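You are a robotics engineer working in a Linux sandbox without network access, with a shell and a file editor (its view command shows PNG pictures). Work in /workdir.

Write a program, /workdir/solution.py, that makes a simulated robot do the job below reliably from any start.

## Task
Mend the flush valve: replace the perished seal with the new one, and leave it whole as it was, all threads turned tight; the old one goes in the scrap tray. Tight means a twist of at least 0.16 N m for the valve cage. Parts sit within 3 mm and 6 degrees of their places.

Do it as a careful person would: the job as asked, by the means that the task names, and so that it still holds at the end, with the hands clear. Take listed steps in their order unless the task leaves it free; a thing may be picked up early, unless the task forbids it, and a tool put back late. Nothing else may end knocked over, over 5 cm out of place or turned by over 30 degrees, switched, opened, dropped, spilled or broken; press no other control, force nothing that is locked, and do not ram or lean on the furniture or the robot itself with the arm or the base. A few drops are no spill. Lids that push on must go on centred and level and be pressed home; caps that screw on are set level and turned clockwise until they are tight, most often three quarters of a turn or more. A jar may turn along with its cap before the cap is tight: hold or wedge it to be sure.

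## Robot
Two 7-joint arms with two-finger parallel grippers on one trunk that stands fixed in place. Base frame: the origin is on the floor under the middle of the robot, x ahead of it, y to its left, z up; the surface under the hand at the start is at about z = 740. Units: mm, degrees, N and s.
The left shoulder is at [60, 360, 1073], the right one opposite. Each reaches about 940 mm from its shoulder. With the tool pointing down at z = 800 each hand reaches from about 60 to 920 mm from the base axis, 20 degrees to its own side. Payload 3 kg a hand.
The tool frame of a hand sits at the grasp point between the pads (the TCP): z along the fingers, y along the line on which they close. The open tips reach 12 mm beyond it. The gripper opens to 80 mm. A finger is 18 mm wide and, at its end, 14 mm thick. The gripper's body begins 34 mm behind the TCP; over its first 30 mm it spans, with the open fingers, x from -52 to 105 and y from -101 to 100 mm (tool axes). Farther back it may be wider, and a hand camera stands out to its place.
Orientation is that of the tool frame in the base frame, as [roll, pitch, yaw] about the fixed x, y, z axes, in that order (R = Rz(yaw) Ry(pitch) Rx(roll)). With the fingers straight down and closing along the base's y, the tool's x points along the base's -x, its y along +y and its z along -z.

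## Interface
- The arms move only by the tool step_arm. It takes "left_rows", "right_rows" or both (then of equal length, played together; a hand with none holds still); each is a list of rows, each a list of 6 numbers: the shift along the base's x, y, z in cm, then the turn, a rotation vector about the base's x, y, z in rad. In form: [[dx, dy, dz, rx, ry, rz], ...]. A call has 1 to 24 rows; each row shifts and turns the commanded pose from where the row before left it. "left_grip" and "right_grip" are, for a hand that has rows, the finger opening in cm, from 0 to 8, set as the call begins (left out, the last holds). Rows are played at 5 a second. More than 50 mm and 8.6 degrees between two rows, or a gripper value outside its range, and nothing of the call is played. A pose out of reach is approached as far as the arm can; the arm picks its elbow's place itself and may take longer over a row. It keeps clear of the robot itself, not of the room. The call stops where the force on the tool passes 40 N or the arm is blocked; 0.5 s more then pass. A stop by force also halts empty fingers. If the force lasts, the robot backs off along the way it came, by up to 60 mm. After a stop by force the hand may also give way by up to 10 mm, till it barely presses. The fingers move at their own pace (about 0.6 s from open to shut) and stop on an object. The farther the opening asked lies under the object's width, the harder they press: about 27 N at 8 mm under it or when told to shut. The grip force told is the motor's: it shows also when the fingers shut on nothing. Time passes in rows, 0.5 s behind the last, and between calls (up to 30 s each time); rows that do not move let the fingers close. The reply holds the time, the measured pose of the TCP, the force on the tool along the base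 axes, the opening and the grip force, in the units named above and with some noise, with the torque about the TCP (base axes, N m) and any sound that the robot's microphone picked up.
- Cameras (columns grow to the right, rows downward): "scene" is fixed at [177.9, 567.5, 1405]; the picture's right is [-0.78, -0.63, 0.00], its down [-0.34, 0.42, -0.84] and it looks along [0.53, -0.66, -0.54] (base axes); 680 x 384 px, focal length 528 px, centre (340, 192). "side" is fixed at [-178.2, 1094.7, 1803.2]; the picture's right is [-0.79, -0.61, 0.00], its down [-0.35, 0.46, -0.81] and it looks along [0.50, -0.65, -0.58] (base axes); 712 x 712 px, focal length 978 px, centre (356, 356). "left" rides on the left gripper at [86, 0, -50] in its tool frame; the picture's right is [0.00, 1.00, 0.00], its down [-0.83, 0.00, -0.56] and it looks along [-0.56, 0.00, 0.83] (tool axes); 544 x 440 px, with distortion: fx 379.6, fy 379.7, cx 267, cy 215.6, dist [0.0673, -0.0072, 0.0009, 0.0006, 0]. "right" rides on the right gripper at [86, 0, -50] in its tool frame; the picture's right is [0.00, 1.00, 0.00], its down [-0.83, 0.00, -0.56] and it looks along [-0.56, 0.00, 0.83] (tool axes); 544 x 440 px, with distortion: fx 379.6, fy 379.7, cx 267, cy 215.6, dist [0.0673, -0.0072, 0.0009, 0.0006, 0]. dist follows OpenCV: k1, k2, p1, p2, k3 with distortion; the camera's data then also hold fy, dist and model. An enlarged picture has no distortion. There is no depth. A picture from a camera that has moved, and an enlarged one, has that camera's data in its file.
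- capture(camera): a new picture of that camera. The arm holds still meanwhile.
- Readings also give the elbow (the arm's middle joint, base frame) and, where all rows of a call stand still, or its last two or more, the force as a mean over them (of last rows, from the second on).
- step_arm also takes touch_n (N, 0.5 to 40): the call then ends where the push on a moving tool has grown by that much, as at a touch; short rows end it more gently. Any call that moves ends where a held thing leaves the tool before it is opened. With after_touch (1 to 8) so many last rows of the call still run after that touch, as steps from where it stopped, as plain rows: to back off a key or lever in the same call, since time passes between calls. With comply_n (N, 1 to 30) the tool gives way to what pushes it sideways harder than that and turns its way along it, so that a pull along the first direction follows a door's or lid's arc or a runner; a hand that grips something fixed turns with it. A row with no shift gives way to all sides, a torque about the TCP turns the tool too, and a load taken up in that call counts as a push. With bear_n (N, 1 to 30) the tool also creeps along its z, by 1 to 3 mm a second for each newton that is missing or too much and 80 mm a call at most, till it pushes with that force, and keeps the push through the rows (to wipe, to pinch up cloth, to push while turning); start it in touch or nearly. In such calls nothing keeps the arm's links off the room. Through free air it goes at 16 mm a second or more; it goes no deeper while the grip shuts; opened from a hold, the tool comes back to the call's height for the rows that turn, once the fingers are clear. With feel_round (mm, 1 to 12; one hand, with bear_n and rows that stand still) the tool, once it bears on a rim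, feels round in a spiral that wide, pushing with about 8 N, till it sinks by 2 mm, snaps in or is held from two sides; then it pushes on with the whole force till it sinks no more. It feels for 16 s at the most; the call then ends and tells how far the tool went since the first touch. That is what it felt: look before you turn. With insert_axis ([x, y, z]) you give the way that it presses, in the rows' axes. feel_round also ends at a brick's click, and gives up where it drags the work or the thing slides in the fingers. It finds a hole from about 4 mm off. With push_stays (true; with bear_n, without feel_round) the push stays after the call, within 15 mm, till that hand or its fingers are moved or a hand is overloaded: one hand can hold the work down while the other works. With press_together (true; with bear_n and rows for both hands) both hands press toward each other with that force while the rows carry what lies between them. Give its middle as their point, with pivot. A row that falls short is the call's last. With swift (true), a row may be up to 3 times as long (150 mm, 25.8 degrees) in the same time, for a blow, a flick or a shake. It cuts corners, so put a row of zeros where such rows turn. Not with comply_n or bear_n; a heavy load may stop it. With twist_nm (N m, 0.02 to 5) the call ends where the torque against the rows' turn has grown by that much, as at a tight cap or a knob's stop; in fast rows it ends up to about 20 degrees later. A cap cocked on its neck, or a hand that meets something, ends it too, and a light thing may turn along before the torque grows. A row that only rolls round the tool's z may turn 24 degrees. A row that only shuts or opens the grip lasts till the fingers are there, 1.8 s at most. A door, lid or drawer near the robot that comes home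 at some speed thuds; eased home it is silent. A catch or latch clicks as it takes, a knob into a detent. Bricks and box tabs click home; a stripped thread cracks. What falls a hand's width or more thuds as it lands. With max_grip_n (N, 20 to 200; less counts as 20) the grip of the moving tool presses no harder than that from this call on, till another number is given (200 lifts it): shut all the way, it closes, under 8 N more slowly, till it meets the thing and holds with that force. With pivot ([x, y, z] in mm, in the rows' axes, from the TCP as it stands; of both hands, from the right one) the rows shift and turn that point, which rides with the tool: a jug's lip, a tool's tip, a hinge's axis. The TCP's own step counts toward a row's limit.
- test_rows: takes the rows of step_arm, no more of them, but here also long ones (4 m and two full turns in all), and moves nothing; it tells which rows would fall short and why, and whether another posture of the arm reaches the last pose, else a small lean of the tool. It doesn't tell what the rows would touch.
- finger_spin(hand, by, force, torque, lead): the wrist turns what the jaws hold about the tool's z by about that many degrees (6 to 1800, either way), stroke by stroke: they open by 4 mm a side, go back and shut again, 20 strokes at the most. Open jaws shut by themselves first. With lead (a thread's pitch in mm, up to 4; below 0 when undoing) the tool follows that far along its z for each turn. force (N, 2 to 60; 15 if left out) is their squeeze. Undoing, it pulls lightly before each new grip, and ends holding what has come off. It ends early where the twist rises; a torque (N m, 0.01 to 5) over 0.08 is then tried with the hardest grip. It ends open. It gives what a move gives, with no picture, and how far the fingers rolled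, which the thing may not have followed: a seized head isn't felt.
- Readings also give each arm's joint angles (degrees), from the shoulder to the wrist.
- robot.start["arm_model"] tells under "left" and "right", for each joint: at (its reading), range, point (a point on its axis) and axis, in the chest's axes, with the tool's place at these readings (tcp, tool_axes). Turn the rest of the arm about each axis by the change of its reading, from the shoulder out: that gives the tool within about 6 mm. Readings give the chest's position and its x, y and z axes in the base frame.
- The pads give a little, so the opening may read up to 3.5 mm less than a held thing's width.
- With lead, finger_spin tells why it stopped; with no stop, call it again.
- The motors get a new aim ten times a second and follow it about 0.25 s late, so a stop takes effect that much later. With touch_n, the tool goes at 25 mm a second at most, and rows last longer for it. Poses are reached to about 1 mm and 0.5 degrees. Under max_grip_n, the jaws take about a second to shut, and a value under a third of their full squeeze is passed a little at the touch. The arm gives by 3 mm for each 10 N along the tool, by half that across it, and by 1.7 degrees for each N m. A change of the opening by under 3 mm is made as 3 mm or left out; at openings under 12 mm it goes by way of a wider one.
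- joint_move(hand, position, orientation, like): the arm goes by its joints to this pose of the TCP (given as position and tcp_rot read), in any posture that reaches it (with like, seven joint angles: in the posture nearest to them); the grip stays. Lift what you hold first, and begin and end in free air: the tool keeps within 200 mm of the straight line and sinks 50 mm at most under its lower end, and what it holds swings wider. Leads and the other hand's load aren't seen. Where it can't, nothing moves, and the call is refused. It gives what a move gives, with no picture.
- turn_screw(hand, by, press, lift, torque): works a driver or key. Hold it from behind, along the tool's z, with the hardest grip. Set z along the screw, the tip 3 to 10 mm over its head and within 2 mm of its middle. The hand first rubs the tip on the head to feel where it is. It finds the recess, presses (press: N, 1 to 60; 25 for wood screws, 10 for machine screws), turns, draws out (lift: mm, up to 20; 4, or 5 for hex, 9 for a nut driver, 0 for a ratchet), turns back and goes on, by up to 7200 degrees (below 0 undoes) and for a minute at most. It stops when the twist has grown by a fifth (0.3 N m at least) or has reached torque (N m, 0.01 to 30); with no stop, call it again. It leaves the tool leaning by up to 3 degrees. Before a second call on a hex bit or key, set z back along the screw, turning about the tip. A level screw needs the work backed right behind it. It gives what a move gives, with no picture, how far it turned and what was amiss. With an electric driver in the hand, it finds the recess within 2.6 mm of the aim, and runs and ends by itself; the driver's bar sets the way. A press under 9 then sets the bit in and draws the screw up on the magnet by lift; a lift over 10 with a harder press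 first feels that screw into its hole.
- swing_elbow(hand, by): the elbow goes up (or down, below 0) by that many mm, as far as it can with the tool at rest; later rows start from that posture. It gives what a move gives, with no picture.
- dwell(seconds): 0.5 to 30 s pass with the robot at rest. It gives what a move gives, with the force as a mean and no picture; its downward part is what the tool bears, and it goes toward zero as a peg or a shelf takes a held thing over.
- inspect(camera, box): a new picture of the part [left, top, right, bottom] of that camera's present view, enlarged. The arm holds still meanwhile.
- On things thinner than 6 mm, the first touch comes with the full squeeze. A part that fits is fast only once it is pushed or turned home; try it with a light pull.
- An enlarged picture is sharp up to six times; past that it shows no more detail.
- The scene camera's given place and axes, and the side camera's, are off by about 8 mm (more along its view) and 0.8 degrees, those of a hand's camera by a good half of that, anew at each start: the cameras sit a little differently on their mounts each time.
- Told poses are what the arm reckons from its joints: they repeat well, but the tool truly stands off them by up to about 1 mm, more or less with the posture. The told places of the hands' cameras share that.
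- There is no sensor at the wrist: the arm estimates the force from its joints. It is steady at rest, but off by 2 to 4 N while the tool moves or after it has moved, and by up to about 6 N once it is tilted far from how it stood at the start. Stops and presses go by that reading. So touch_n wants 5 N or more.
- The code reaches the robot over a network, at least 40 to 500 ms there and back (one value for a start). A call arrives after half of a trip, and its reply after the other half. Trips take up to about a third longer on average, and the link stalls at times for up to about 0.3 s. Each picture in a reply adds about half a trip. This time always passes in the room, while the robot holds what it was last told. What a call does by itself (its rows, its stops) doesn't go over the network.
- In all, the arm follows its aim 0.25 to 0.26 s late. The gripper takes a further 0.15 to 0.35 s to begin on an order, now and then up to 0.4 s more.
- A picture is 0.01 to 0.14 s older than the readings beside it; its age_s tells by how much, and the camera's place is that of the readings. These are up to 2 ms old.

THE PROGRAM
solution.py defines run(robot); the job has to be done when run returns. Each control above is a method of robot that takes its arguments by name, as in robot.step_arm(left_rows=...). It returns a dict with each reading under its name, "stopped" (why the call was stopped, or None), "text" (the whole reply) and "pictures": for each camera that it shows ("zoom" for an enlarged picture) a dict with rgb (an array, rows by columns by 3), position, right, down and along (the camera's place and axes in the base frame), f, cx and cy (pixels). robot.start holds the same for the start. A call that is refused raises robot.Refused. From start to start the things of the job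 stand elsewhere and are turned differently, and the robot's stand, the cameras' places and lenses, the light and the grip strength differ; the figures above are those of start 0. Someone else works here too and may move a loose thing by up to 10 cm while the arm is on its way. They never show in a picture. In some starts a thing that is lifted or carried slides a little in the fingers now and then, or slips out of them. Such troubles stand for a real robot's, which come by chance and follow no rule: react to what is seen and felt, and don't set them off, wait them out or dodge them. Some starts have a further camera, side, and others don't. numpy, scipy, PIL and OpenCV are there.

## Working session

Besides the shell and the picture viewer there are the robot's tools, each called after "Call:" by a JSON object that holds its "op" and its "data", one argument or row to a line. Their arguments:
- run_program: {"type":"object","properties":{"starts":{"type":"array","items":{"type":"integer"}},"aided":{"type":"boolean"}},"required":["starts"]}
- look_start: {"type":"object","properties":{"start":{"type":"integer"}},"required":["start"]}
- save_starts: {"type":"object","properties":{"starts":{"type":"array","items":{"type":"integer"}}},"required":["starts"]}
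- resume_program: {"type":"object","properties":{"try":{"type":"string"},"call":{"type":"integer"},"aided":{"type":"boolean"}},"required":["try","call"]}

Start 0 reads:
time: 0.0
left_position: [629.2, 190.2, 1105.2]
left_tcp_rot: [180.0, 0.0, -180.0]
left_force: [0.0, 0.0, 0.0]
left_moment: [0.0, 0.0, 0.0]
left_width: 80.0
left_grasp_force: 0.1
left_joint angles: [11.5, 6.7, 5.3, 104.9, -0.7, 68.4, 17.0]
left_elbow: [174.9, 329.1, 1377.0]
right_position: [557.9, -261.0, 1194.0]
right_tcp_rot: [-179.9, 0.1, -180.0]
right_force: [0.0, 0.0, 0.0]
right_moment: [0.0, 0.0, 0.0]
right_width: 80.0
right_grasp_force: 0.2
right_joint angles: [5.6, -10.0, 5.2, 111.8, 0.9, 78.1, 10.5]
right_elbow: [85.1, -350.0, 1398.0]
chest position: [-0.0, -0.0, 1073.1]
chest axes: [[1.0, 0.0, 0.0], [0.0, 1.0, 0.0], [0.0, 0.0, 1.0]]
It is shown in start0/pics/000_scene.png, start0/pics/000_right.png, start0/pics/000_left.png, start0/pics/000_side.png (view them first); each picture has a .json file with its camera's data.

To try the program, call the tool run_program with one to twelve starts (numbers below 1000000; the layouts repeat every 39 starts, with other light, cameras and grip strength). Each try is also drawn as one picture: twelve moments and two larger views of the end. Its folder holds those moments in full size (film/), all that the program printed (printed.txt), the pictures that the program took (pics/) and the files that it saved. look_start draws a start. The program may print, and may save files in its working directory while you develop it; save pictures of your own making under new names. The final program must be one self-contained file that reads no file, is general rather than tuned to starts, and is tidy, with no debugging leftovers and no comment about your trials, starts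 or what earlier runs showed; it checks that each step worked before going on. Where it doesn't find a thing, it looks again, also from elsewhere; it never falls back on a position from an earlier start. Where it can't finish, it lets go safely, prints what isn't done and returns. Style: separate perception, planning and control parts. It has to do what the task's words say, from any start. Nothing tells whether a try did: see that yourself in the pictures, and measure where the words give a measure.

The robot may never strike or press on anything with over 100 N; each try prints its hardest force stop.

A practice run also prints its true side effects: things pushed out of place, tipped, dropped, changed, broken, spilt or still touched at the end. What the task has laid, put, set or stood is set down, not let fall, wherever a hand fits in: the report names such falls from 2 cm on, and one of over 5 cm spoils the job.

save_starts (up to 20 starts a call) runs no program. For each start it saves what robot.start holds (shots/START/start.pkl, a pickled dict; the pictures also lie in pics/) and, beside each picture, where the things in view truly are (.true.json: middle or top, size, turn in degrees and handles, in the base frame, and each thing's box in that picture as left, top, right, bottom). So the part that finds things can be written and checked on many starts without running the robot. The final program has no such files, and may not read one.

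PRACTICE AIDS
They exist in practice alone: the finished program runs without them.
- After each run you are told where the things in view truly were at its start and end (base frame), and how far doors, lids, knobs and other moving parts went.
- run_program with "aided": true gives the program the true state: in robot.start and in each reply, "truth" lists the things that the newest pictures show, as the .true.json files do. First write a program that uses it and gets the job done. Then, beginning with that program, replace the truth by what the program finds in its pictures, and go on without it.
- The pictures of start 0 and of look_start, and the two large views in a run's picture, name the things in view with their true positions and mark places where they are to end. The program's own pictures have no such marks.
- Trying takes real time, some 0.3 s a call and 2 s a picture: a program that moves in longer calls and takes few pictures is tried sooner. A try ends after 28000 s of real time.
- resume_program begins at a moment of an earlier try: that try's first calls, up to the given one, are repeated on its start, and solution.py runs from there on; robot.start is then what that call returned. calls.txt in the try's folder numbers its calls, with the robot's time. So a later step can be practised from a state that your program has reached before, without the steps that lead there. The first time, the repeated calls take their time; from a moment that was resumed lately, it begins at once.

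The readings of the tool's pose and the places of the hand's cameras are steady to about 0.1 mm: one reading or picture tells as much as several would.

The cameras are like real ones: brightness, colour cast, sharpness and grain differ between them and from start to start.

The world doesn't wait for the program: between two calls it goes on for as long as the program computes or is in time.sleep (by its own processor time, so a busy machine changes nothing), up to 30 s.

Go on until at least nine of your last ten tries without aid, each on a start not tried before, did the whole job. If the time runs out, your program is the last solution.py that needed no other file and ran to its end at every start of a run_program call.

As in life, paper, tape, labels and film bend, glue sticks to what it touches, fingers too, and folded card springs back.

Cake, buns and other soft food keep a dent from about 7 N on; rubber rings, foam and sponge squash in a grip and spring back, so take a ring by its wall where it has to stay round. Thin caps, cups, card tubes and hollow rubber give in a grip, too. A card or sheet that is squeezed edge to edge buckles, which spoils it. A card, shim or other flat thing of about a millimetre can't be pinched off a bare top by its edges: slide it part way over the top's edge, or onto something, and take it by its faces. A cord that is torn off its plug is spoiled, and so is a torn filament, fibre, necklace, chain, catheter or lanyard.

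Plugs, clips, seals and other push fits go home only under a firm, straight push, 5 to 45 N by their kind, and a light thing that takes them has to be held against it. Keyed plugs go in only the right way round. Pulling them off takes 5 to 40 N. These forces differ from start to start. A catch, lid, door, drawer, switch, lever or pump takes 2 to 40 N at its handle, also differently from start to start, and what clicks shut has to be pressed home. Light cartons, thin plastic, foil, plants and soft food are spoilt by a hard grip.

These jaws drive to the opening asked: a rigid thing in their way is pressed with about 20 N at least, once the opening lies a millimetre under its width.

```bash
cd /workdir; ls -laR . | head -50; cat start0/pics/*.json; nproc; python3 -c "import cv2, scipy, numpy; print(cv2.__version__, scipy.__version__, numpy.__version__)"
```

```text
.:
total 16
drwxr-xr-x  4 agent agent 4096 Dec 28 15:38 .
drwxr-xr-x 22 root  root  4096 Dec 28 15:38 ..
drwxr-xr-x  2 agent agent 4096 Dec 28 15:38 pics
drwxr-xr-x  3 agent agent 4096 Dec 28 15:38 start0

./pics:
total 8
drwxr-xr-x 2 agent agent 4096 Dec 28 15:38 .
drwxr-xr-x 4 agent agent 4096 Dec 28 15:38 ..

./start0:
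total 12
drwxr-xr-x 3 agent agent 4096 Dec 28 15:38 .
drwxr-xr-x 4 agent agent 4096 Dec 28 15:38 ..
drwxr-xr-x 2 agent agent 4096 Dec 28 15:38 pics

./start0/pics:
total 1556
drwxr-xr-x 2 agent agent   4096 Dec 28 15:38 .
drwxr-xr-x 3 agent agent   4096 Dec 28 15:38 ..
-rw-r--r-- 1 agent agent    272 Jan  1  1970 000_left.json
-rw-r--r-- 1 agent agent 339083 Jan  1  1970 000_left.png
-rw-r--r-- 1 agent agent    274 Jan  1  1970 000_right.json
-rw-r--r-- 1 agent agent 277828 Jan  1  1970 000_right.png
-rw-r--r-- 1 agent agent    197 Jan  1  1970 000_scene.json
-rw-r--r-- 1 agent agent 352690 Jan  1  1970 000_scene.png
-rw-r--r-- 1 agent agent    198 Jan  1  1970 000_side.json
-rw-r--r-- 1 agent agent 592605 Jan  1  1970 000_side.png
{"position": [543.1, 190.6, 1155.2], "right": [0.0008, 1.0, 0.0001], "down": [0.8273, -0.0007, 0.5618], "along": [0.5618, -0.0004, -0.8273], "f": 379.6, "cx": 267.0, "cy": 215.6, "fy": 379.7, "dist": [0.0673, -0.0072, 0.0009, 0.0006, 0], "model": "radial", "age_s": 0.032}{"position": [471.7, -260.9, 1245.5], "right": [-0.0003, 1.0, -0.0008], "down": [0.8263, 0.0006, 0.5633], "along": [0.5633, -0.0005, -0.8263], "f": 379.6, "cx": 267.0, "cy": 215.6, "fy": 379.7, "dist": [0.0673, -0.0072, 0.0009, 0.0006, 0], "model": "radial", "age_s": 0.038}{"position": [177.9, 567.5, 1405.0], "right": [-0.7803, -0.6254, 0.0], "down": [-0.3369, 0.4204, -0.8425], "along": [0.5269, -0.6574, -0.5387], "f": 527.5, "cx": 340.0, "cy": 192.0, "age_s": 0.078}{"position": [-178.2, 1094.7, 1803.2], "right": [-0.792, -0.6105, 0.0], "down": [-0.3542, 0.4595, -0.8145], "along": [0.4972, -0.6451, -0.5802], "f": 978.1, "cx": 356.0, "cy": 356.0, "age_s": 0.104}2
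4.12.0 1.16.1 2.3.5
```

View /workdir/start0/pics/000_scene.png

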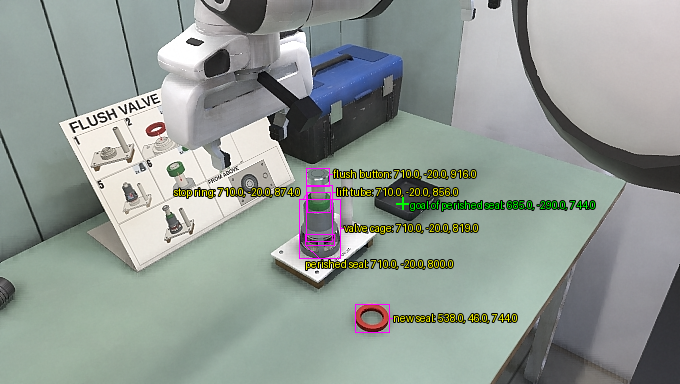

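View /workdir/start0/pics/000_right.png

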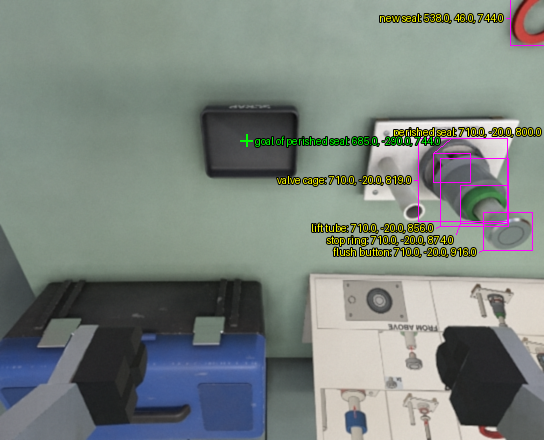

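View /workdir/start0/pics/000_left.png

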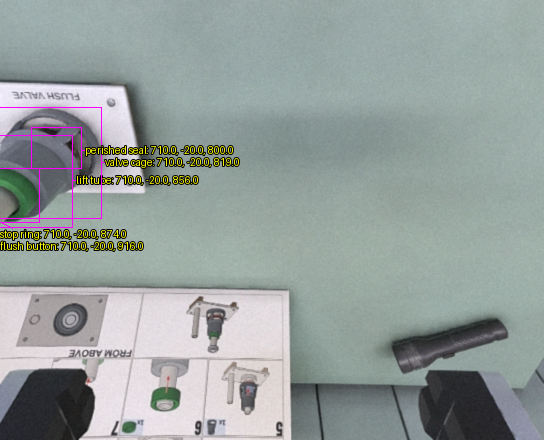

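View /workdir/start0/pics/000_side.png

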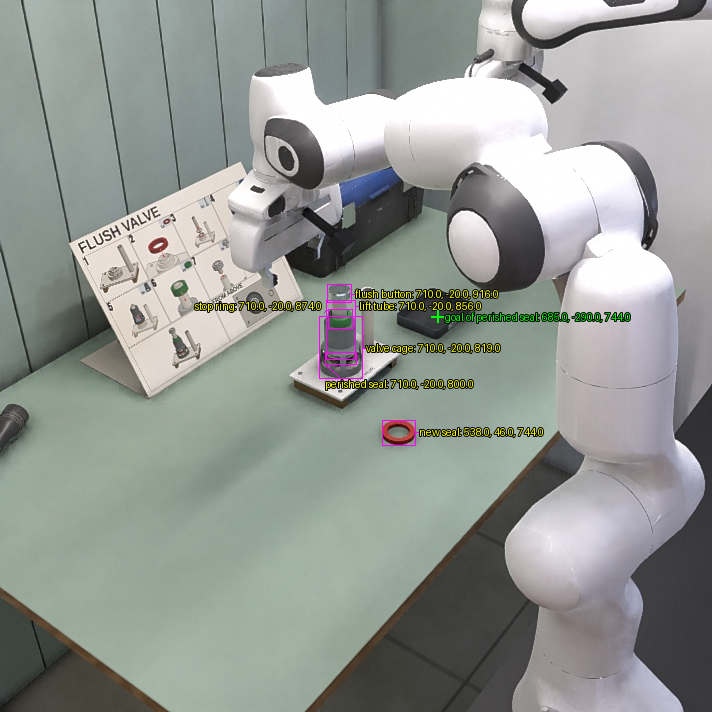

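Call:
{"op": "save_starts", "data": {
  "starts": [0,1,2,3,4,5,6,7,8,9,10,11,12,13,14,15,16,17,18,19]
}}

```text
shots/0: start.pkl, pics/000_scene.true.json, pics/000_right.true.json, pics/000_left.true.json, pics/000_side.true.json
shots/1: start.pkl, pics/000_scene.true.json, pics/000_right.true.json, pics/000_left.true.json, pics/000_side.true.json
shots/2: start.pkl, pics/000_scene.true.json, pics/000_right.true.json, pics/000_left.true.json, pics/000_side.true.json
shots/3: start.pkl, pics/000_scene.true.json, pics/000_right.true.json, pics/000_left.true.json, pics/000_side.true.json
shots/4: start.pkl, pics/000_scene.true.json, pics/000_right.true.json, pics/000_left.true.json, pics/000_side.true.json
shots/5: start.pkl, pics/000_scene.true.json, pics/000_right.true.json, pics/000_left.true.json, pics/000_side.true.json
shots/6: start.pkl, pics/000_scene.true.json, pics/000_right.true.json, pics/000_left.true.json, pics/000_side.true.json
shots/7: start.pkl, pics/000_scene.true.json, pics/000_right.true.json, pics/000_left.true.json, pics/000_side.true.json
shots/8: start.pkl, pics/000_scene.true.json, pics/000_right.true.json, pics/000_left.true.json, pics/000_side.true.json
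shots/9: start.pkl, pics/000_scene.true.json, pics/000_right.true.json, pics/000_left.true.json, pics/000_side.true.json
shots/10: start.pkl, pics/000_scene.true.json, pics/000_right.true.json, pics/000_left.true.json, pics/000_side.true.json
shots/11: start.pkl, pics/000_scene.true.json, pics/000_right.true.json, pics/000_left.true.json, pics/000_side.true.json
shots/12: start.pkl, pics/000_scene.true.json, pics/000_right.true.json, pics/000_left.true.json, pics/000_side.true.json
shots/13: start.pkl, pics/000_scene.true.json, pics/000_right.true.json, pics/000_left.true.json, pics/000_side.true.json
shots/14: start.pkl, pics/000_scene.true.json, pics/000_right.true.json, pics/000_left.true.json, pics/000_side.true.json
shots/15: start.pkl, pics/000_scene.true.json, pics/000_right.true.json, pics/000_left.true.json, pics/000_side.true.json
shots/16: start.pkl, pics/000_scene.true.json, pics/000_right.true.json, pics/000_left.true.json, pics/000_side.true.json
shots/17: start.pkl, pics/000_scene.true.json, pics/000_right.true.json, pics/000_left.true.json, pics/000_side.true.json
shots/18: start.pkl, pics/000_scene.true.json, pics/000_right.true.json, pics/000_left.true.json, pics/000_side.true.json
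shots/19: start.pkl, pics/000_scene.true.json, pics/000_right.true.json, pics/000_left.true.json, pics/000_side.true.json
```

Call:
{"op": "save_starts", "data": {
  "starts": [20,21,22,23,24,25,26,27,28,29,30,31,32,33,34,35,36,37,38]
}}

```text
shots/20: start.pkl, pics/000_scene.true.json, pics/000_right.true.json, pics/000_left.true.json, pics/000_side.true.json
shots/21: start.pkl, pics/000_scene.true.json, pics/000_right.true.json, pics/000_left.true.json, pics/000_side.true.json
shots/22: start.pkl, pics/000_scene.true.json, pics/000_right.true.json, pics/000_left.true.json, pics/000_side.true.json
shots/23: start.pkl, pics/000_scene.true.json, pics/000_right.true.json, pics/000_left.true.json, pics/000_side.true.json
shots/24: start.pkl, pics/000_scene.true.json, pics/000_right.true.json, pics/000_left.true.json, pics/000_side.true.json
shots/25: start.pkl, pics/000_scene.true.json, pics/000_right.true.json, pics/000_left.true.json, pics/000_side.true.json
shots/26: start.pkl, pics/000_scene.true.json, pics/000_right.true.json, pics/000_left.true.json, pics/000_side.true.json
shots/27: start.pkl, pics/000_scene.true.json, pics/000_right.true.json, pics/000_left.true.json, pics/000_side.true.json
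shots/28: start.pkl, pics/000_scene.true.json, pics/000_right.true.json, pics/000_left.true.json, pics/000_side.true.json
shots/29: start.pkl, pics/000_scene.true.json, pics/000_right.true.json, pics/000_left.true.json, pics/000_side.true.json
shots/30: start.pkl, pics/000_scene.true.json, pics/000_right.true.json, pics/000_left.true.json, pics/000_side.true.json
shots/31: start.pkl, pics/000_scene.true.json, pics/000_right.true.json, pics/000_left.true.json, pics/000_side.true.json
shots/32: start.pkl, pics/000_scene.true.json, pics/000_right.true.json, pics/000_left.true.json, pics/000_side.true.json
shots/33: start.pkl, pics/000_scene.true.json, pics/000_right.true.json, pics/000_left.true.json, pics/000_side.true.json
shots/34: start.pkl, pics/000_scene.true.json, pics/000_right.true.json, pics/000_left.true.json, pics/000_side.true.json
shots/35: start.pkl, pics/000_scene.true.json, pics/000_right.true.json, pics/000_left.true.json, pics/000_side.true.json
shots/36: start.pkl, pics/000_scene.true.json, pics/000_right.true.json, pics/000_left.true.json, pics/000_side.true.json
shots/37: start.pkl, pics/000_scene.true.json, pics/000_right.true.json, pics/000_left.true.json, pics/000_side.true.json
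shots/38: start.pkl, pics/000_scene.true.json, pics/000_right.true.json, pics/000_left.true.json, pics/000_side.true.json
```

```bash
cd /workdir; ls -R shots/0 shots/1 pics | head -40; cat shots/0/pics/000_scene.true.json; echo; python3 -c "
import pickle
d=pickle.load(open('shots/0/start.pkl','rb'))
for k,v in d.items():
    if k!='pictures': print(k, repr(v)[:2500])
print({k:{a:(b if a!='rgb' else b.shape) for a,b in v.items()} for k,v in d['pictures'].items()})
"
```

```text
pics:

shots/0:
pics
start.pkl

shots/0/pics:
000_left.json
000_left.png
000_left.true.json
000_right.json
000_right.png
000_right.true.json
000_scene.json
000_scene.png
000_scene.true.json
000_side.json
000_side.png
000_side.true.json

shots/1:
pics
start.pkl

shots/1/pics:
000_left.json
000_left.png
000_left.true.json
000_right.json
000_right.png
000_right.true.json
000_scene.json
000_scene.png
000_scene.true.json
000_side.json
000_side.png
000_side.true.json
{"time_s": 0.0, "things": [{"name": "new seal", "centre": [538.0, 46.0, 744.0], "size": [56.0, 56.0, 9.0], "yaw": 26.0, "tilt": 0, "foot_top_z": [740.0, 749.0], "box": [355, 304, 389, 332]}, {"name": "lift tube", "centre": [710.0, -20.0, 856.0], "size": [54.0, 53.0, 127.0], "yaw": -90.0, "tilt": 0, "foot_top_z": [793.0, 920.0], "box": [306, 185, 332, 241]}, {"name": "stop ring", "centre": [710.0, -20.0, 874.0], "size": [42.0, 40.0, 16.0], "yaw": -90.0, "tilt": 0, "foot_top_z": [866.0, 882.0], "box": [307, 192, 330, 212]}, {"name": "flush button", "centre": [710.0, -20.0, 916.0], "size": [40.0, 39.0, 33.0], "yaw": -90.0, "tilt": 0, "foot_top_z": [900.0, 933.0], "box": [306, 168, 329, 186]}, {"name": "valve cage", "centre": [710.0, -20.0, 819.0], "size": [77.0, 77.0, 94.0], "yaw": -90.0, "tilt": 0, "foot_top_z": [772.0, 866.0], "box": [299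, 199, 340, 258]}, {"name": "perished seal", "centre": [710.0, -20.0, 800.0], "size": [56.0, 56.0, 9.0], "yaw": -90.0, "tilt": 0, "foot_top_z": [796.0, 805.0], "box": [305, 234, 334, 245]}, {"name": "scrap tray", "top": [685.0, -290.0, 744.0], "size": [124.0, 94.0], "yaw": -90.0}]}
stopped None
text 'time: 0.0\nleft_position: [629.2, 190.2, 1105.2]\nleft_tcp_rot: [180.0, 0.0, -180.0]\nleft_force: [0.0, 0.0, 0.0]\nleft_moment: [0.0, 0.0, 0.0]\nleft_width: 80.0\nleft_grasp_force: 0.1\nleft_joint angles: [11.5, 6.7, 5.3, 104.9, -0.7, 68.4, 17.0]\nleft_elbow: [174.9, 329.1, 1377.0]\nright_position: [557.9, -261.0, 1194.0]\nright_tcp_rot: [-179.9, 0.1, -180.0]\nright_force: [0.0, 0.0, 0.0]\nright_moment: [0.0, 0.0, 0.0]\nright_width: 80.0\nright_grasp_force: 0.2\nright_joint angles: [5.6, -10.0, 5.2, 111.8, 0.9, 78.1, 10.5]\nright_elbow: [85.1, -350.0, 1398.0]\nchest position: [-0.0, -0.0, 1073.1]\nchest axes: [[1.0, 0.0, 0.0], [0.0, 1.0, 0.0], [0.0, 0.0, 1.0]]'
time 0.0
left_position [629.2, 190.2, 1105.2]
left_tcp_rot [180.0, 0.0, -180.0]
left_force [0.0, 0.0, 0.0]
left_moment [0.0, 0.0, 0.0]
left_width 80.0
left_grasp_force 0.1
left_joint angles [11.5, 6.7, 5.3, 104.9, -0.7, 68.4, 17.0]
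left_elbow [174.9, 329.1, 1377.0]
right_position [557.9, -261.0, 1194.0]
right_tcp_rot [-179.9, 0.1, -180.0]
right_force [0.0, 0.0, 0.0]
right_moment [0.0, 0.0, 0.0]
right_width 80.0
right_grasp_force 0.2
right_joint angles [5.6, -10.0, 5.2, 111.8, 0.9, 78.1, 10.5]
right_elbow [85.1, -350.0, 1398.0]
chest position [-0.0, -0.0, 1073.1]
chest axes [[1.0, 0.0, 0.0], [0.0, 1.0, 0.0], [0.0, 0.0, 1.0]]
arm_model {'left': {'at': [11.55, 6.72, 5.32, 104.94, -0.67, 68.37, 17.04], 'range': [[-164.0, 164.0], [-99.0, 99.0], [-164.0, 164.0], [6.0, 174.0], [-164.0, 164.0], [-33.0, 179.0], [-209.0, 119.0]], 'point': [[60.0, 360.0, 0.0], [60.0, 360.0, 0.0], [96.3, 352.6, 313.8], [174.7, 328.8, 304.2], [545.2, 215.9, 239.3], [545.2, 215.9, 239.3], [629.3, 190.1, 132.3]], 'axis': [[0.0, 0.0, -1.0], [0.2002, 0.9798, 0.0], [-0.1147, 0.0234, -0.9931], [0.2895, 0.9571, -0.0109], [-0.8886, 0.273, 0.3687], [0.2937, 0.9559, 0.0], [0.0001, -0.0001, 1.0]], 'slides': [False, False, False, False, False, False, False], 'tcp': [629.3, 190.1, 32.3], 'tool_axes': [[-1.0, 0.0007, 0.0001], [0.0007, 1.0, 0.0001], [-0.0001, 0.0001, -1.0]]}, 'right': {'at': [5.56, -10.01, 5.24, 111.78, 0.85, 78.11, 10.51], 'range': [[-164.0, 164.0], [-99.0, 99.0], [-164.0, 164.0], [6.0, 174.0], [-164.0, 164.0], [-33.0, 179.0], [-209.0, 119.0]], 'point': [[60.0, -360.0, 0.0], [60.0, -360.0, 0.0], [5.3, -365.3, 311.2], [85.1, -350.0, 325.5], [471.0, -276.9, 327.6], [471.0, -276.9, 327.6], [557.7, -260.9, 220.8]], 'axis': [[0.0, 0.0, 1.0], [-0.0969, 0.9953, 0.0], [-0.173, -0.0168, 0.9848], [-0.186, 0.9824, -0.0159], [0.9624, 0.1789, -0.2047], [-0.183, 0.9831, -0.0013], [0.0017, -0.001, -1.0]], 'slides': [False, False, False, False, False, False, False], 'tcp': [557.9, -261.0, 120.8], 'tool_axes': [[-1.0, -0.0007, -0.0017], [-0.0007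, 1.0, -0.001], [0.0017, -0.001, -1.0]]}}
{'scene': {'position': array([ 177.9,  567.5, 1405. ]), 'right': array([-0.7803, -0.6254,  0.    ]), 'down': array([-0.3369,  0.4204, -0.8425]), 'along': array([ 0.5269, -0.6574, -0.5387]), 'f': 527.5, 'cx': 340.0, 'cy': 192.0, 'age_s': 0.078, 'rgb': (384, 680, 3)}, 'right': {'position': array([ 471.7, -260.9, 1245.5]), 'right': array([-3.e-04,  1.e+00, -8.e-04]), 'down': array([8.263e-01, 6.000e-04, 5.633e-01]), 'along': array([ 5.633e-01, -5.000e-04, -8.263e-01]), 'f': 379.6, 'cx': 267.0, 'cy': 215.6, 'fy': 379.7, 'dist': array([ 0.0673, -0.0072,  0.0009,  0.0006,  0.    ]), 'model': 'radial', 'age_s': 0.038, 'rgb': (440, 544, 3)}, 'left': {'position': array([ 543.1,  190.6, 1155.2]), 'right': array([8.e-04, 1.e+00, 1.e-04]), 'down': array([ 8.273e-01, -7.000e-04,  5.618e-01]), 'along': array([ 5.618e-01, -4.000e-04, -8.273e-01]), 'f': 379.6, 'cx': 267.0, 'cy': 215.6, 'fy': 379.7, 'dist': array([ 0.0673, -0.0072,  0.0009,  0.0006,  0.    ]), 'model': 'radial', 'age_s': 0.032, 'rgb': (440, 544, 3)}, 'side': {'position': array([-178.2, 1094.7, 1803.2]), 'right': array([-0.792 , -0.6105,  0.    ]), 'down': array([-0.3542,  0.4595, -0.8145]), 'along': array([ 0.4972, -0.6451, -0.5802]), 'f': 978.1, 'cx': 356.0, 'cy': 356.0, 'age_s': 0.104, 'rgb': (712, 712, 3)}}
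```

```bash
cd /workdir; cat > list.py <<'E'
import json,glob,pickle
for s in range(39):
    th={}
    for f in glob.glob(f'shots/{s}/pics/*.true.json'):
        for t in json.load(open(f))['things']: th[t['name']]=t
    d=pickle.load(open(f'shots/{s}/start.pkl','rb'))
    print(s, list(d['pictures']), d['left_position'], d['right_position'], d['chest position'], d['chest axes'][0])
    for n,t in sorted(th.items()):
        print('    ',n,t.get('centre',t.get('top')),t['size'],t['yaw'],t.get('foot_top_z'))
E
python3 list.py | head -150
```

```text
0 ['scene', 'right', 'left', 'side'] [629.2, 190.2, 1105.2] [557.9, -261.0, 1194.0] [-0.0, -0.0, 1073.1] [1.0, 0.0, 0.0]
     flush button [710.0, -20.0, 916.0] [40.0, 39.0, 33.0] -90.0 [900.0, 933.0]
     lift tube [710.0, -20.0, 856.0] [54.0, 53.0, 127.0] -90.0 [793.0, 920.0]
     new seal [538.0, 46.0, 744.0] [56.0, 56.0, 9.0] 26.0 [740.0, 749.0]
     perished seal [710.0, -20.0, 800.0] [56.0, 56.0, 9.0] -90.0 [796.0, 805.0]
     scrap tray [685.0, -290.0, 744.0] [124.0, 94.0] -90.0 None
     stop ring [710.0, -20.0, 874.0] [42.0, 40.0, 16.0] -90.0 [866.0, 882.0]
     valve cage [710.0, -20.0, 819.0] [77.0, 77.0, 94.0] -90.0 [772.0, 866.0]
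1 ['scene', 'right', 'left', 'side'] [505.5, 351.0, 1129.0] [581.6, -123.2, 1166.8] [0.1, -0.0, 1073.2] [1.0, -0.0002, 0.0]
     flush button [660.0, 130.0, 916.0] [40.0, 39.0, 33.0] -90.0 [900.0, 933.0]
     lift tube [660.0, 130.0, 856.0] [54.0, 53.0, 127.0] -90.0 [793.0, 920.0]
     new seal [717.0, 305.0, 744.0] [56.0, 56.0, 9.0] -76.0 [740.0, 749.0]
     perished seal [660.0, 130.0, 800.0] [56.0, 56.0, 9.0] -90.0 [796.0, 805.0]
     scrap tray [635.0, -140.0, 752.0] [130.0, 100.0, 25.0] -90.0 [740.0, 765.0]
     stop ring [660.0, 130.0, 874.0] [42.0, 40.0, 16.0] -90.0 [866.0, 882.0]
     valve cage [660.0, 130.0, 819.0] [77.0, 77.0, 94.0] -90.0 [772.0, 866.0]
2 ['scene', 'right', 'left', 'side'] [493.9, 251.9, 1183.2] [546.0, -233.0, 1149.4] [0.1, 0.1, 1073.1] [1.0, -0.0002, 0.0]
     flush button [710.0, 30.0, 916.0] [40.0, 39.0, 33.0] -90.0 [900.0, 933.0]
     lift tube [710.0, 30.0, 856.0] [54.0, 53.0, 127.0] -90.0 [793.0, 920.0]
     new seal [658.0, 185.0, 744.0] [56.0, 56.0, 9.0] -56.0 [740.0, 749.0]
     perished seal [710.0, 30.0, 800.0] [56.0, 56.0, 9.0] -90.0 [796.0, 805.0]
     scrap tray [685.0, -240.0, 752.0] [130.0, 100.0, 25.0] -90.0 [740.0, 765.0]
     stop ring [710.0, 30.0, 874.0] [42.0, 40.0, 16.0] -90.0 [866.0, 882.0]
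     valve cage [710.0, 30.0, 819.0] [77.0, 77.0, 94.0] -90.0 [772.0, 866.0]
3 ['scene', 'right', 'left', 'side'] [603.9, 342.8, 1170.7] [555.1, -152.9, 1168.3] [0.1, -0.2, 1072.9] [1.0, -0.0002, 0.0]
     flush button [610.0, 30.0, 916.0] [40.0, 39.0, 33.0] -90.0 [900.0, 933.0]
     lift tube [610.0, 30.0, 856.0] [54.0, 53.0, 127.0] -90.0 [793.0, 920.0]
     new seal [600.0, 275.0, 744.0] [56.0, 56.0, 9.0] 3.0 [740.0, 749.0]
     perished seal [610.0, 30.0, 800.0] [56.0, 56.0, 9.0] -90.0 [796.0, 805.0]
     scrap tray [585.0, -240.0, 752.0] [130.0, 100.0, 25.0] -90.0 [740.0, 765.0]
     stop ring [610.0, 30.0, 874.0] [42.0, 40.0, 16.0] -90.0 [866.0, 882.0]
     valve cage [610.0, 30.0, 819.0] [77.0, 77.0, 94.0] -90.0 [772.0, 866.0]
4 ['scene', 'right', 'left', 'side'] [571.1, 389.8, 1089.5] [547.6, -185.8, 1155.5] [0.1, -0.1, 1073.1] [1.0, 0.0, 0.0]
     flush button [660.0, 130.0, 916.0] [40.0, 39.0, 33.0] -90.0 [900.0, 933.0]
     lift tube [660.0, 130.0, 856.0] [54.0, 53.0, 127.0] -90.0 [793.0, 920.0]
     new seal [589.0, 236.0, 744.0] [56.0, 56.0, 9.0] -155.0 [740.0, 749.0]
     perished seal [660.0, 130.0, 800.0] [56.0, 56.0, 9.0] -90.0 [796.0, 805.0]
     scrap tray [635.0, -140.0, 752.0] [130.0, 100.0, 25.0] -90.0 [740.0, 765.0]
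     stop ring [660.0, 130.0, 874.0] [42.0, 40.0, 16.0] -90.0 [866.0, 882.0]
     valve cage [660.0, 130.0, 819.0] [77.0, 77.0, 94.0] -90.0 [772.0, 866.0]
5 ['scene', 'right', 'left', 'side'] [646.7, 222.2, 1085.8] [612.8, -293.0, 1123.4] [0.0, 0.2, 1072.9] [1.0, -0.0002, 0.0]
     flush button [760.0, -20.0, 916.0] [40.0, 39.0, 33.0] -90.0 [900.0, 933.0]
     lift tube [760.0, -20.0, 856.0] [54.0, 53.0, 127.0] -90.0 [793.0, 920.0]
     new seal [769.0, 204.0, 744.0] [56.0, 56.0, 9.0] -35.0 [740.0, 749.0]
     perished seal [760.0, -20.0, 800.0] [56.0, 56.0, 9.0] -90.0 [796.0, 805.0]
     scrap tray [735.0, -290.0, 752.0] [130.0, 100.0, 25.0] -90.0 [740.0, 765.0]
     stop ring [760.0, -20.0, 874.0] [42.0, 40.0, 16.0] -90.0 [866.0, 882.0]
     valve cage [760.0, -20.0, 819.0] [77.0, 77.0, 94.0] -90.0 [772.0, 866.0]
6 ['scene', 'right', 'left', 'side'] [517.1, 235.7, 1125.4] [552.5, -202.0, 1162.0] [0.1, 0.0, 1073.0] [1.0, -0.0002, 0.0]
     flush button [710.0, 80.0, 916.0] [40.0, 39.0, 33.0] -90.0 [900.0, 933.0]
     lift tube [710.0, 80.0, 856.0] [54.0, 53.0, 127.0] -90.0 [793.0, 920.0]
     new seal [555.0, 166.0, 744.0] [56.0, 56.0, 9.0] 82.0 [740.0, 749.0]
     perished seal [710.0, 80.0, 800.0] [56.0, 56.0, 9.0] -90.0 [796.0, 805.0]
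     scrap tray [685.0, -190.0, 752.0] [130.0, 100.0, 25.0] -90.0 [740.0, 765.0]
     stop ring [710.0, 80.0, 874.0] [42.0, 40.0, 16.0] -90.0 [866.0, 882.0]
     valve cage [710.0, 80.0, 819.0] [77.0, 77.0, 94.0] -90.0 [772.0, 866.0]
7 ['scene', 'right', 'left', 'side'] [590.7, 198.4, 1101.7] [581.9, -348.6, 1105.6] [-0.2, 0.0, 1072.9] [1.0, -0.0002, 0.0]
     flush button [760.0, -70.0, 916.0] [40.0, 39.0, 33.0] -90.0 [900.0, 933.0]
     lift tube [760.0, -70.0, 856.0] [54.0, 53.0, 127.0] -90.0 [793.0, 920.0]
     new seal [770.0, 97.0, 744.0] [56.0, 56.0, 9.0] 94.0 [740.0, 749.0]
     perished seal [760.0, -70.0, 800.0] [56.0, 56.0, 9.0] -90.0 [796.0, 805.0]
     scrap tray [735.0, -340.0, 752.0] [130.0, 100.0, 25.0] -90.0 [740.0, 765.0]
     stop ring [760.0, -70.0, 874.0] [42.0, 40.0, 16.0] -90.0 [866.0, 882.0]
     valve cage [760.0, -70.0, 819.0] [77.0, 77.0, 94.0] -90.0 [772.0, 866.0]
8 ['scene', 'right', 'left', 'side'] [450.1, 254.0, 1098.5] [595.8, -254.2, 1106.7] [-0.1, 0.0, 1072.8] [1.0, -0.0002, 0.0]
     flush button [710.0, 30.0, 916.0] [40.0, 39.0, 33.0] -90.0 [900.0, 933.0]
     lift tube [710.0, 30.0, 856.0] [54.0, 53.0, 127.0] -90.0 [793.0, 920.0]
     new seal [684.0, 243.0, 744.0] [56.0, 56.0, 9.0] -80.0 [740.0, 749.0]
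     perished seal [710.0, 30.0, 800.0] [56.0, 56.0, 9.0] -90.0 [796.0, 805.0]
     scrap tray [685.0, -240.0, 752.0] [130.0, 100.0, 25.0] -90.0 [740.0, 765.0]
     stop ring [710.0, 30.0, 874.0] [42.0, 40.0, 16.0] -90.0 [866.0, 882.0]
     valve cage [710.0, 30.0, 819.0] [77.0, 77.0, 94.0] -90.0 [772.0, 866.0]
9 ['scene', 'right', 'left', 'side'] [519.1, 321.2, 1163.8] [600.9, -149.1, 1145.8] [-0.0, -0.1, 1072.8] [1.0, -0.0002, 0.0]
     flush button [610.0, 80.0, 916.0] [40.0, 39.0, 33.0] -90.0 [900.0, 933.0]
     lift tube [610.0, 80.0, 856.0] [54.0, 53.0, 127.0] -90.0 [793.0, 920.0]
     new seal [507.0, 144.0, 744.0] [56.0, 56.0, 9.0] 170.0 [740.0, 749.0]
     perished seal [610.0, 80.0, 800.0] [56.0, 56.0, 9.0] -90.0 [796.0, 805.0]
     scrap tray [585.0, -190.0, 752.0] [130.0, 100.0, 25.0] -90.0 [740.0, 765.0]
     stop ring [610.0, 80.0, 874.0] [42.0, 40.0, 16.0] -90.0 [866.0, 882.0]
     valve cage [610.0, 80.0, 819.0] [77.0, 77.0, 94.0] -90.0 [772.0, 866.0]
10 ['scene', 'right', 'left', 'side'] [512.4, 326.6, 1096.5] [554.2, -134.4, 1188.7] [0.0, 0.1, 1073.0] [1.0, -0.0002, 0.0]
     flush button [710.0, 80.0, 916.0] [40.0, 39.0, 33.0] -90.0 [900.0, 933.0]
     lift tube [710.0, 80.0, 856.0] [54.0, 53.0, 127.0] -90.0 [793.0, 920.0]
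     new seal [603.0, 190.0, 744.0] [56.0, 56.0, 9.0] 23.0 [740.0, 749.0]
     perished seal [710.0, 80.0, 800.0] [56.0, 56.0, 9.0] -90.0 [796.0, 805.0]
     scrap tray [685.0, -190.0, 744.0] [124.0, 94.0] -90.0 None
     stop ring [710.0, 80.0, 874.0] [42.0, 40.0, 16.0] -90.0 [866.0, 882.0]
     valve cage [710.0, 80.0, 819.0] [77.0, 77.0, 94.0] -90.0 [772.0, 866.0]
11 ['scene', 'right', 'left', 'side'] [568.6, 274.1, 1094.6] [591.4, -220.5, 1164.1] [-0.0, 0.2, 1073.1] [1.0, -0.0002, 0.0]
     flush button [660.0, 80.0, 916.0] [40.0, 39.0, 33.0] -90.0 [900.0, 933.0]
     lift tube [660.0, 80.0, 856.0] [54.0, 53.0, 127.0] -90.0 [793.0, 920.0]
     new seal [628.0, 230.0, 744.0] [56.0, 56.0, 9.0] -119.0 [740.0, 749.0]
     perished seal [660.0, 80.0, 800.0] [56.0, 56.0, 9.0] -90.0 [796.0, 805.0]
     scrap tray [635.0, -190.0, 752.0] [130.0, 100.0, 25.0] -90.0 [740.0, 765.0]
     stop ring [660.0, 80.0, 874.0] [42.0, 40.0, 16.0] -90.0 [866.0, 882.0]
     valve cage [660.0, 80.0, 819.0] [77.0, 77.0, 94.0] -90.0 [772.0, 866.0]
12 ['scene', 'right', 'left', 'side'] [535.9, 387.3, 1115.1] [631.3, -162.6, 1160.0] [-0.1, -0.1, 1073.1] [1.0, -0.0002, 0.0]
     flush button [810.0, 130.0, 916.0] [40.0, 39.0, 33.0] -90.0 [900.0, 933.0]
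     lift tube [810.0, 130.0, 856.0] [54.0, 53.0, 127.0] -90.0 [793.0, 920.0]
     new seal [818.0, 306.0, 744.0] [56.0, 56.0, 9.0] 74.0 [740.0, 749.0]
     perished seal [810.0, 130.0, 800.0] [56.0, 56.0, 9.0] -90.0 [796.0, 805.0]
     scrap tray [785.0, -140.0, 752.0] [130.0, 100.0, 25.0] -90.0 [740.0, 765.0]
     stop ring [810.0, 130.0, 874.0] [42.0, 40.0, 16.0] -90.0 [866.0, 882.0]
     valve cage [810.0, 130.0, 819.0] [77.0, 77.0, 94.0] -90.0 [772.0, 866.0]
13 ['scene', 'right', 'left', 'side'] [637.5, 235.9, 1100.0] [604.1, -197.7, 1137.7] [-0.0, -0.2, 1073.0] [1.0, -0.0002, 0.0]
     flush button [760.0, 80.0, 916.0] [40.0, 39.0, 33.0] -90.0 [900.0, 933.0]
     lift tube [760.0, 80.0, 856.0] [54.0, 53.0, 127.0] -90.0 [793.0, 920.0]
     new seal [608.0, 23.0, 744.0] [56.0, 56.0, 9.0] -54.0 [740.0, 749.0]
     perished seal [760.0, 80.0, 800.0] [56.0, 56.0, 9.0] -90.0 [796.0, 805.0]
     scrap tray [735.0, -190.0, 752.0] [130.0, 100.0, 25.0] -90.0 [740.0, 765.0]
     stop ring [760.0, 80.0, 874.0] [42.0, 40.0, 16.0] -90.0 [866.0, 882.0]
     valve cage [760.0, 80.0, 819.0] [77.0, 77.0, 94.0] -90.0 [772.0, 866.0]
14 ['scene', 'right', 'left', 'side'] [485.9, 369.5, 1168.1] [665.1, -142.2, 1192.4] [0.1, -0.1, 1073.0] [1.0, -0.0002, 0.0]
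     flush button [660.0, 130.0, 916.0] [40.0, 39.0, 33.0] -90.0 [900.0, 933.0]
     lift tube [660.0, 130.0, 856.0] [54.0, 53.0, 127.0] -90.0 [793.0, 920.0]
     new seal [681.0, 303.0, 744.0] [56.0, 56.0, 9.0] 54.0 [740.0, 749.0]
     perished seal [660.0, 130.0, 800.0] [56.0, 56.0, 9.0] -90.0 [796.0, 805.0]
     scrap tray [635.0, -140.0, 752.0] [130.0, 100.0, 25.0] -90.0 [740.0, 765.0]
     stop ring [660.0, 130.0, 874.0] [42.0, 40.0, 16.0] -90.0 [866.0, 882.0]
     valve cage [660.0, 130.0, 819.0] [77.0, 77.0, 94.0] -90.0 [772.0, 866.0]
15 ['scene', 'right', 'left', 'side'] [491.5, 184.5, 1095.7] [597.3, -265.1, 1149.4] [0.2, 0.0, 1073.0] [1.0, -0.0002, 0.0]
     flush button [760.0, 30.0, 916.0] [40.0, 39.0, 33.0] -90.0 [900.0, 933.0]
     lift tube [760.0, 30.0, 856.0] [54.0, 53.0, 127.0] -90.0 [793.0, 920.0]
     new seal [745.0, 224.0, 744.0] [56.0, 56.0, 9.0] 177.0 [740.0, 749.0]
     perished seal [760.0, 30.0, 800.0] [56.0, 56.0, 9.0] -90.0 [796.0, 805.0]
     scrap tray [735.0, -240.0, 752.0] [130.0, 100.0, 25.0] -90.0 [740.0, 765.0]
     stop ring [760.0, 30.0, 874.0] [42.0, 40.0, 16.0] -90.0 [866.0, 882.0]
     valve cage [760.0, 30.0, 819.0] [77.0, 77.0, 94.0] -90.0 [772.0, 866.0]
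16 ['scene', 'right', 'left', 'side'] [511.8, 288.7, 1104.7] [483.0, -208.8, 1191.3] [0.1, 0.1, 1073.0] [1.0, -0.0002, 0.0]
     flush button [660.0, 30.0, 916.0] [40.0, 39.0, 33.0] -90.0 [900.0, 933.0]
     lift tube [660.0, 30.0, 856.0] [54.0, 53.0, 127.0] -90.0 [793.0, 920.0]
     new seal [585.0, 258.0, 744.0] [56.0, 56.0, 9.0] -88.0 [740.0, 749.0]
     perished seal [660.0, 30.0, 800.0] [56.0, 56.0, 9.0] -90.0 [796.0, 805.0]
     scrap tray [635.0, -240.0, 744.0] [124.0, 94.0] -90.0 None
     stop ring [660.0, 30.0, 874.0] [42.0, 40.0, 16.0] -90.0 [866.0, 882.0]
     valve cage [660.0, 30.0, 819.0] [77.0, 77.0, 94.0] -90.0 [772.0, 866.0]
17 ['scene', 'right', 'left', 'side'] [562.4, 284.6, 1191.2] [567.5, -262.6, 1143.5] [0.1, 0.0, 1073.0] [1.0, 0.0, 0.0]
     flush button [760.0, 30.0, 916.0] [40.0, 39.0, 33.0] -90.0 [900.0, 933.0]
     lift tube [760.0, 30.0, 856.0] [54.0, 53.0, 127.0] -90.0 [793.0, 920.0]
     new seal [632.0, 305.0, 744.0] [56.0, 56.0, 9.0] -66.0 [740.0, 749.0]
     perished seal [760.0, 30.0, 800.0] [56.0, 56.0, 9.0] -90.0 [796.0, 805.0]
     scrap tray [735.0, -240.0, 752.0] [130.0, 100.0, 25.0] -90.0 [740.0, 765.0]
     stop ring [760.0, 30.0, 874.0] [42.0, 40.0, 16.0] -90.0 [866.0, 882.0]
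     valve cage [760.0, 30.0, 819.0] [77.0, 77.0, 94.0] -90.0 [772.0, 866.0]
18 ['scene', 'right', 'left', 'side'] [587.6, 161.0, 1094.6] [617.4, -242.7, 1177.8] [0.0, 0.1, 1073.0] [1.0, 0.0, 0.0]
     flush button [660.0, 30.0, 916.0] [40.0, 39.0, 33.0] -90.0 [900.0, 933.0]
     leaflet [866.0, 43.0, 873.0] [420.0, 193.0, 265.0] -74.0 [740.0, 1005.0]
     lift tube [660.0, 30.0, 856.0] [54.0, 53.0, 127.0] -90.0 [793.0, 920.0]
     new seal [487.0, 0.0, 744.0] [56.0, 56.0, 9.0] -53.0 [740.0, 749.0]
     perished seal [660.0, 30.0, 800.0] [56.0, 56.0, 9.0] -90.0 [796.0, 805.0]Traceback (most recent call last):
  File "/workdir/list.py", line 9, in <module>
    print('    ',n,t.get('centre',t.get('top')),t['size'],t['yaw'],t.get('foot_top_z'))
    ~~~~~^^^^^^^^^^^^^^^^^^^^^^^^^^^^^^^^^^^^^^^^^^^^^^^^^^^^^^^^^^^^^^^^^^^^^^^^^^^^^^
BrokenPipeError: [Errno 32] Broken pipe
```

```bash
cd /workdir; cat > mont.py <<'E'
import pickle,numpy as np,cv2
for k,rng in enumerate([range(0,12),range(12,24),range(24,39)]):
    ims=[]
    for s in rng:
        d=pickle.load(open(f'shots/{s}/start.pkl','rb'))
        im=cv2.resize(d['pictures']['scene']['rgb'],(600,340))
        cv2.putText(im,str(s),(5,25),0,0.9,(255,0,0),2)
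        ims.append(im)
    m=np.vstack([np.hstack(ims[i:i+3]) for i in range(0,len(ims),3)])
    cv2.imwrite(f'/tmp/m{k}.png',m[...,::-1])
E
python3 mont.py
```

```text
(no output)
```

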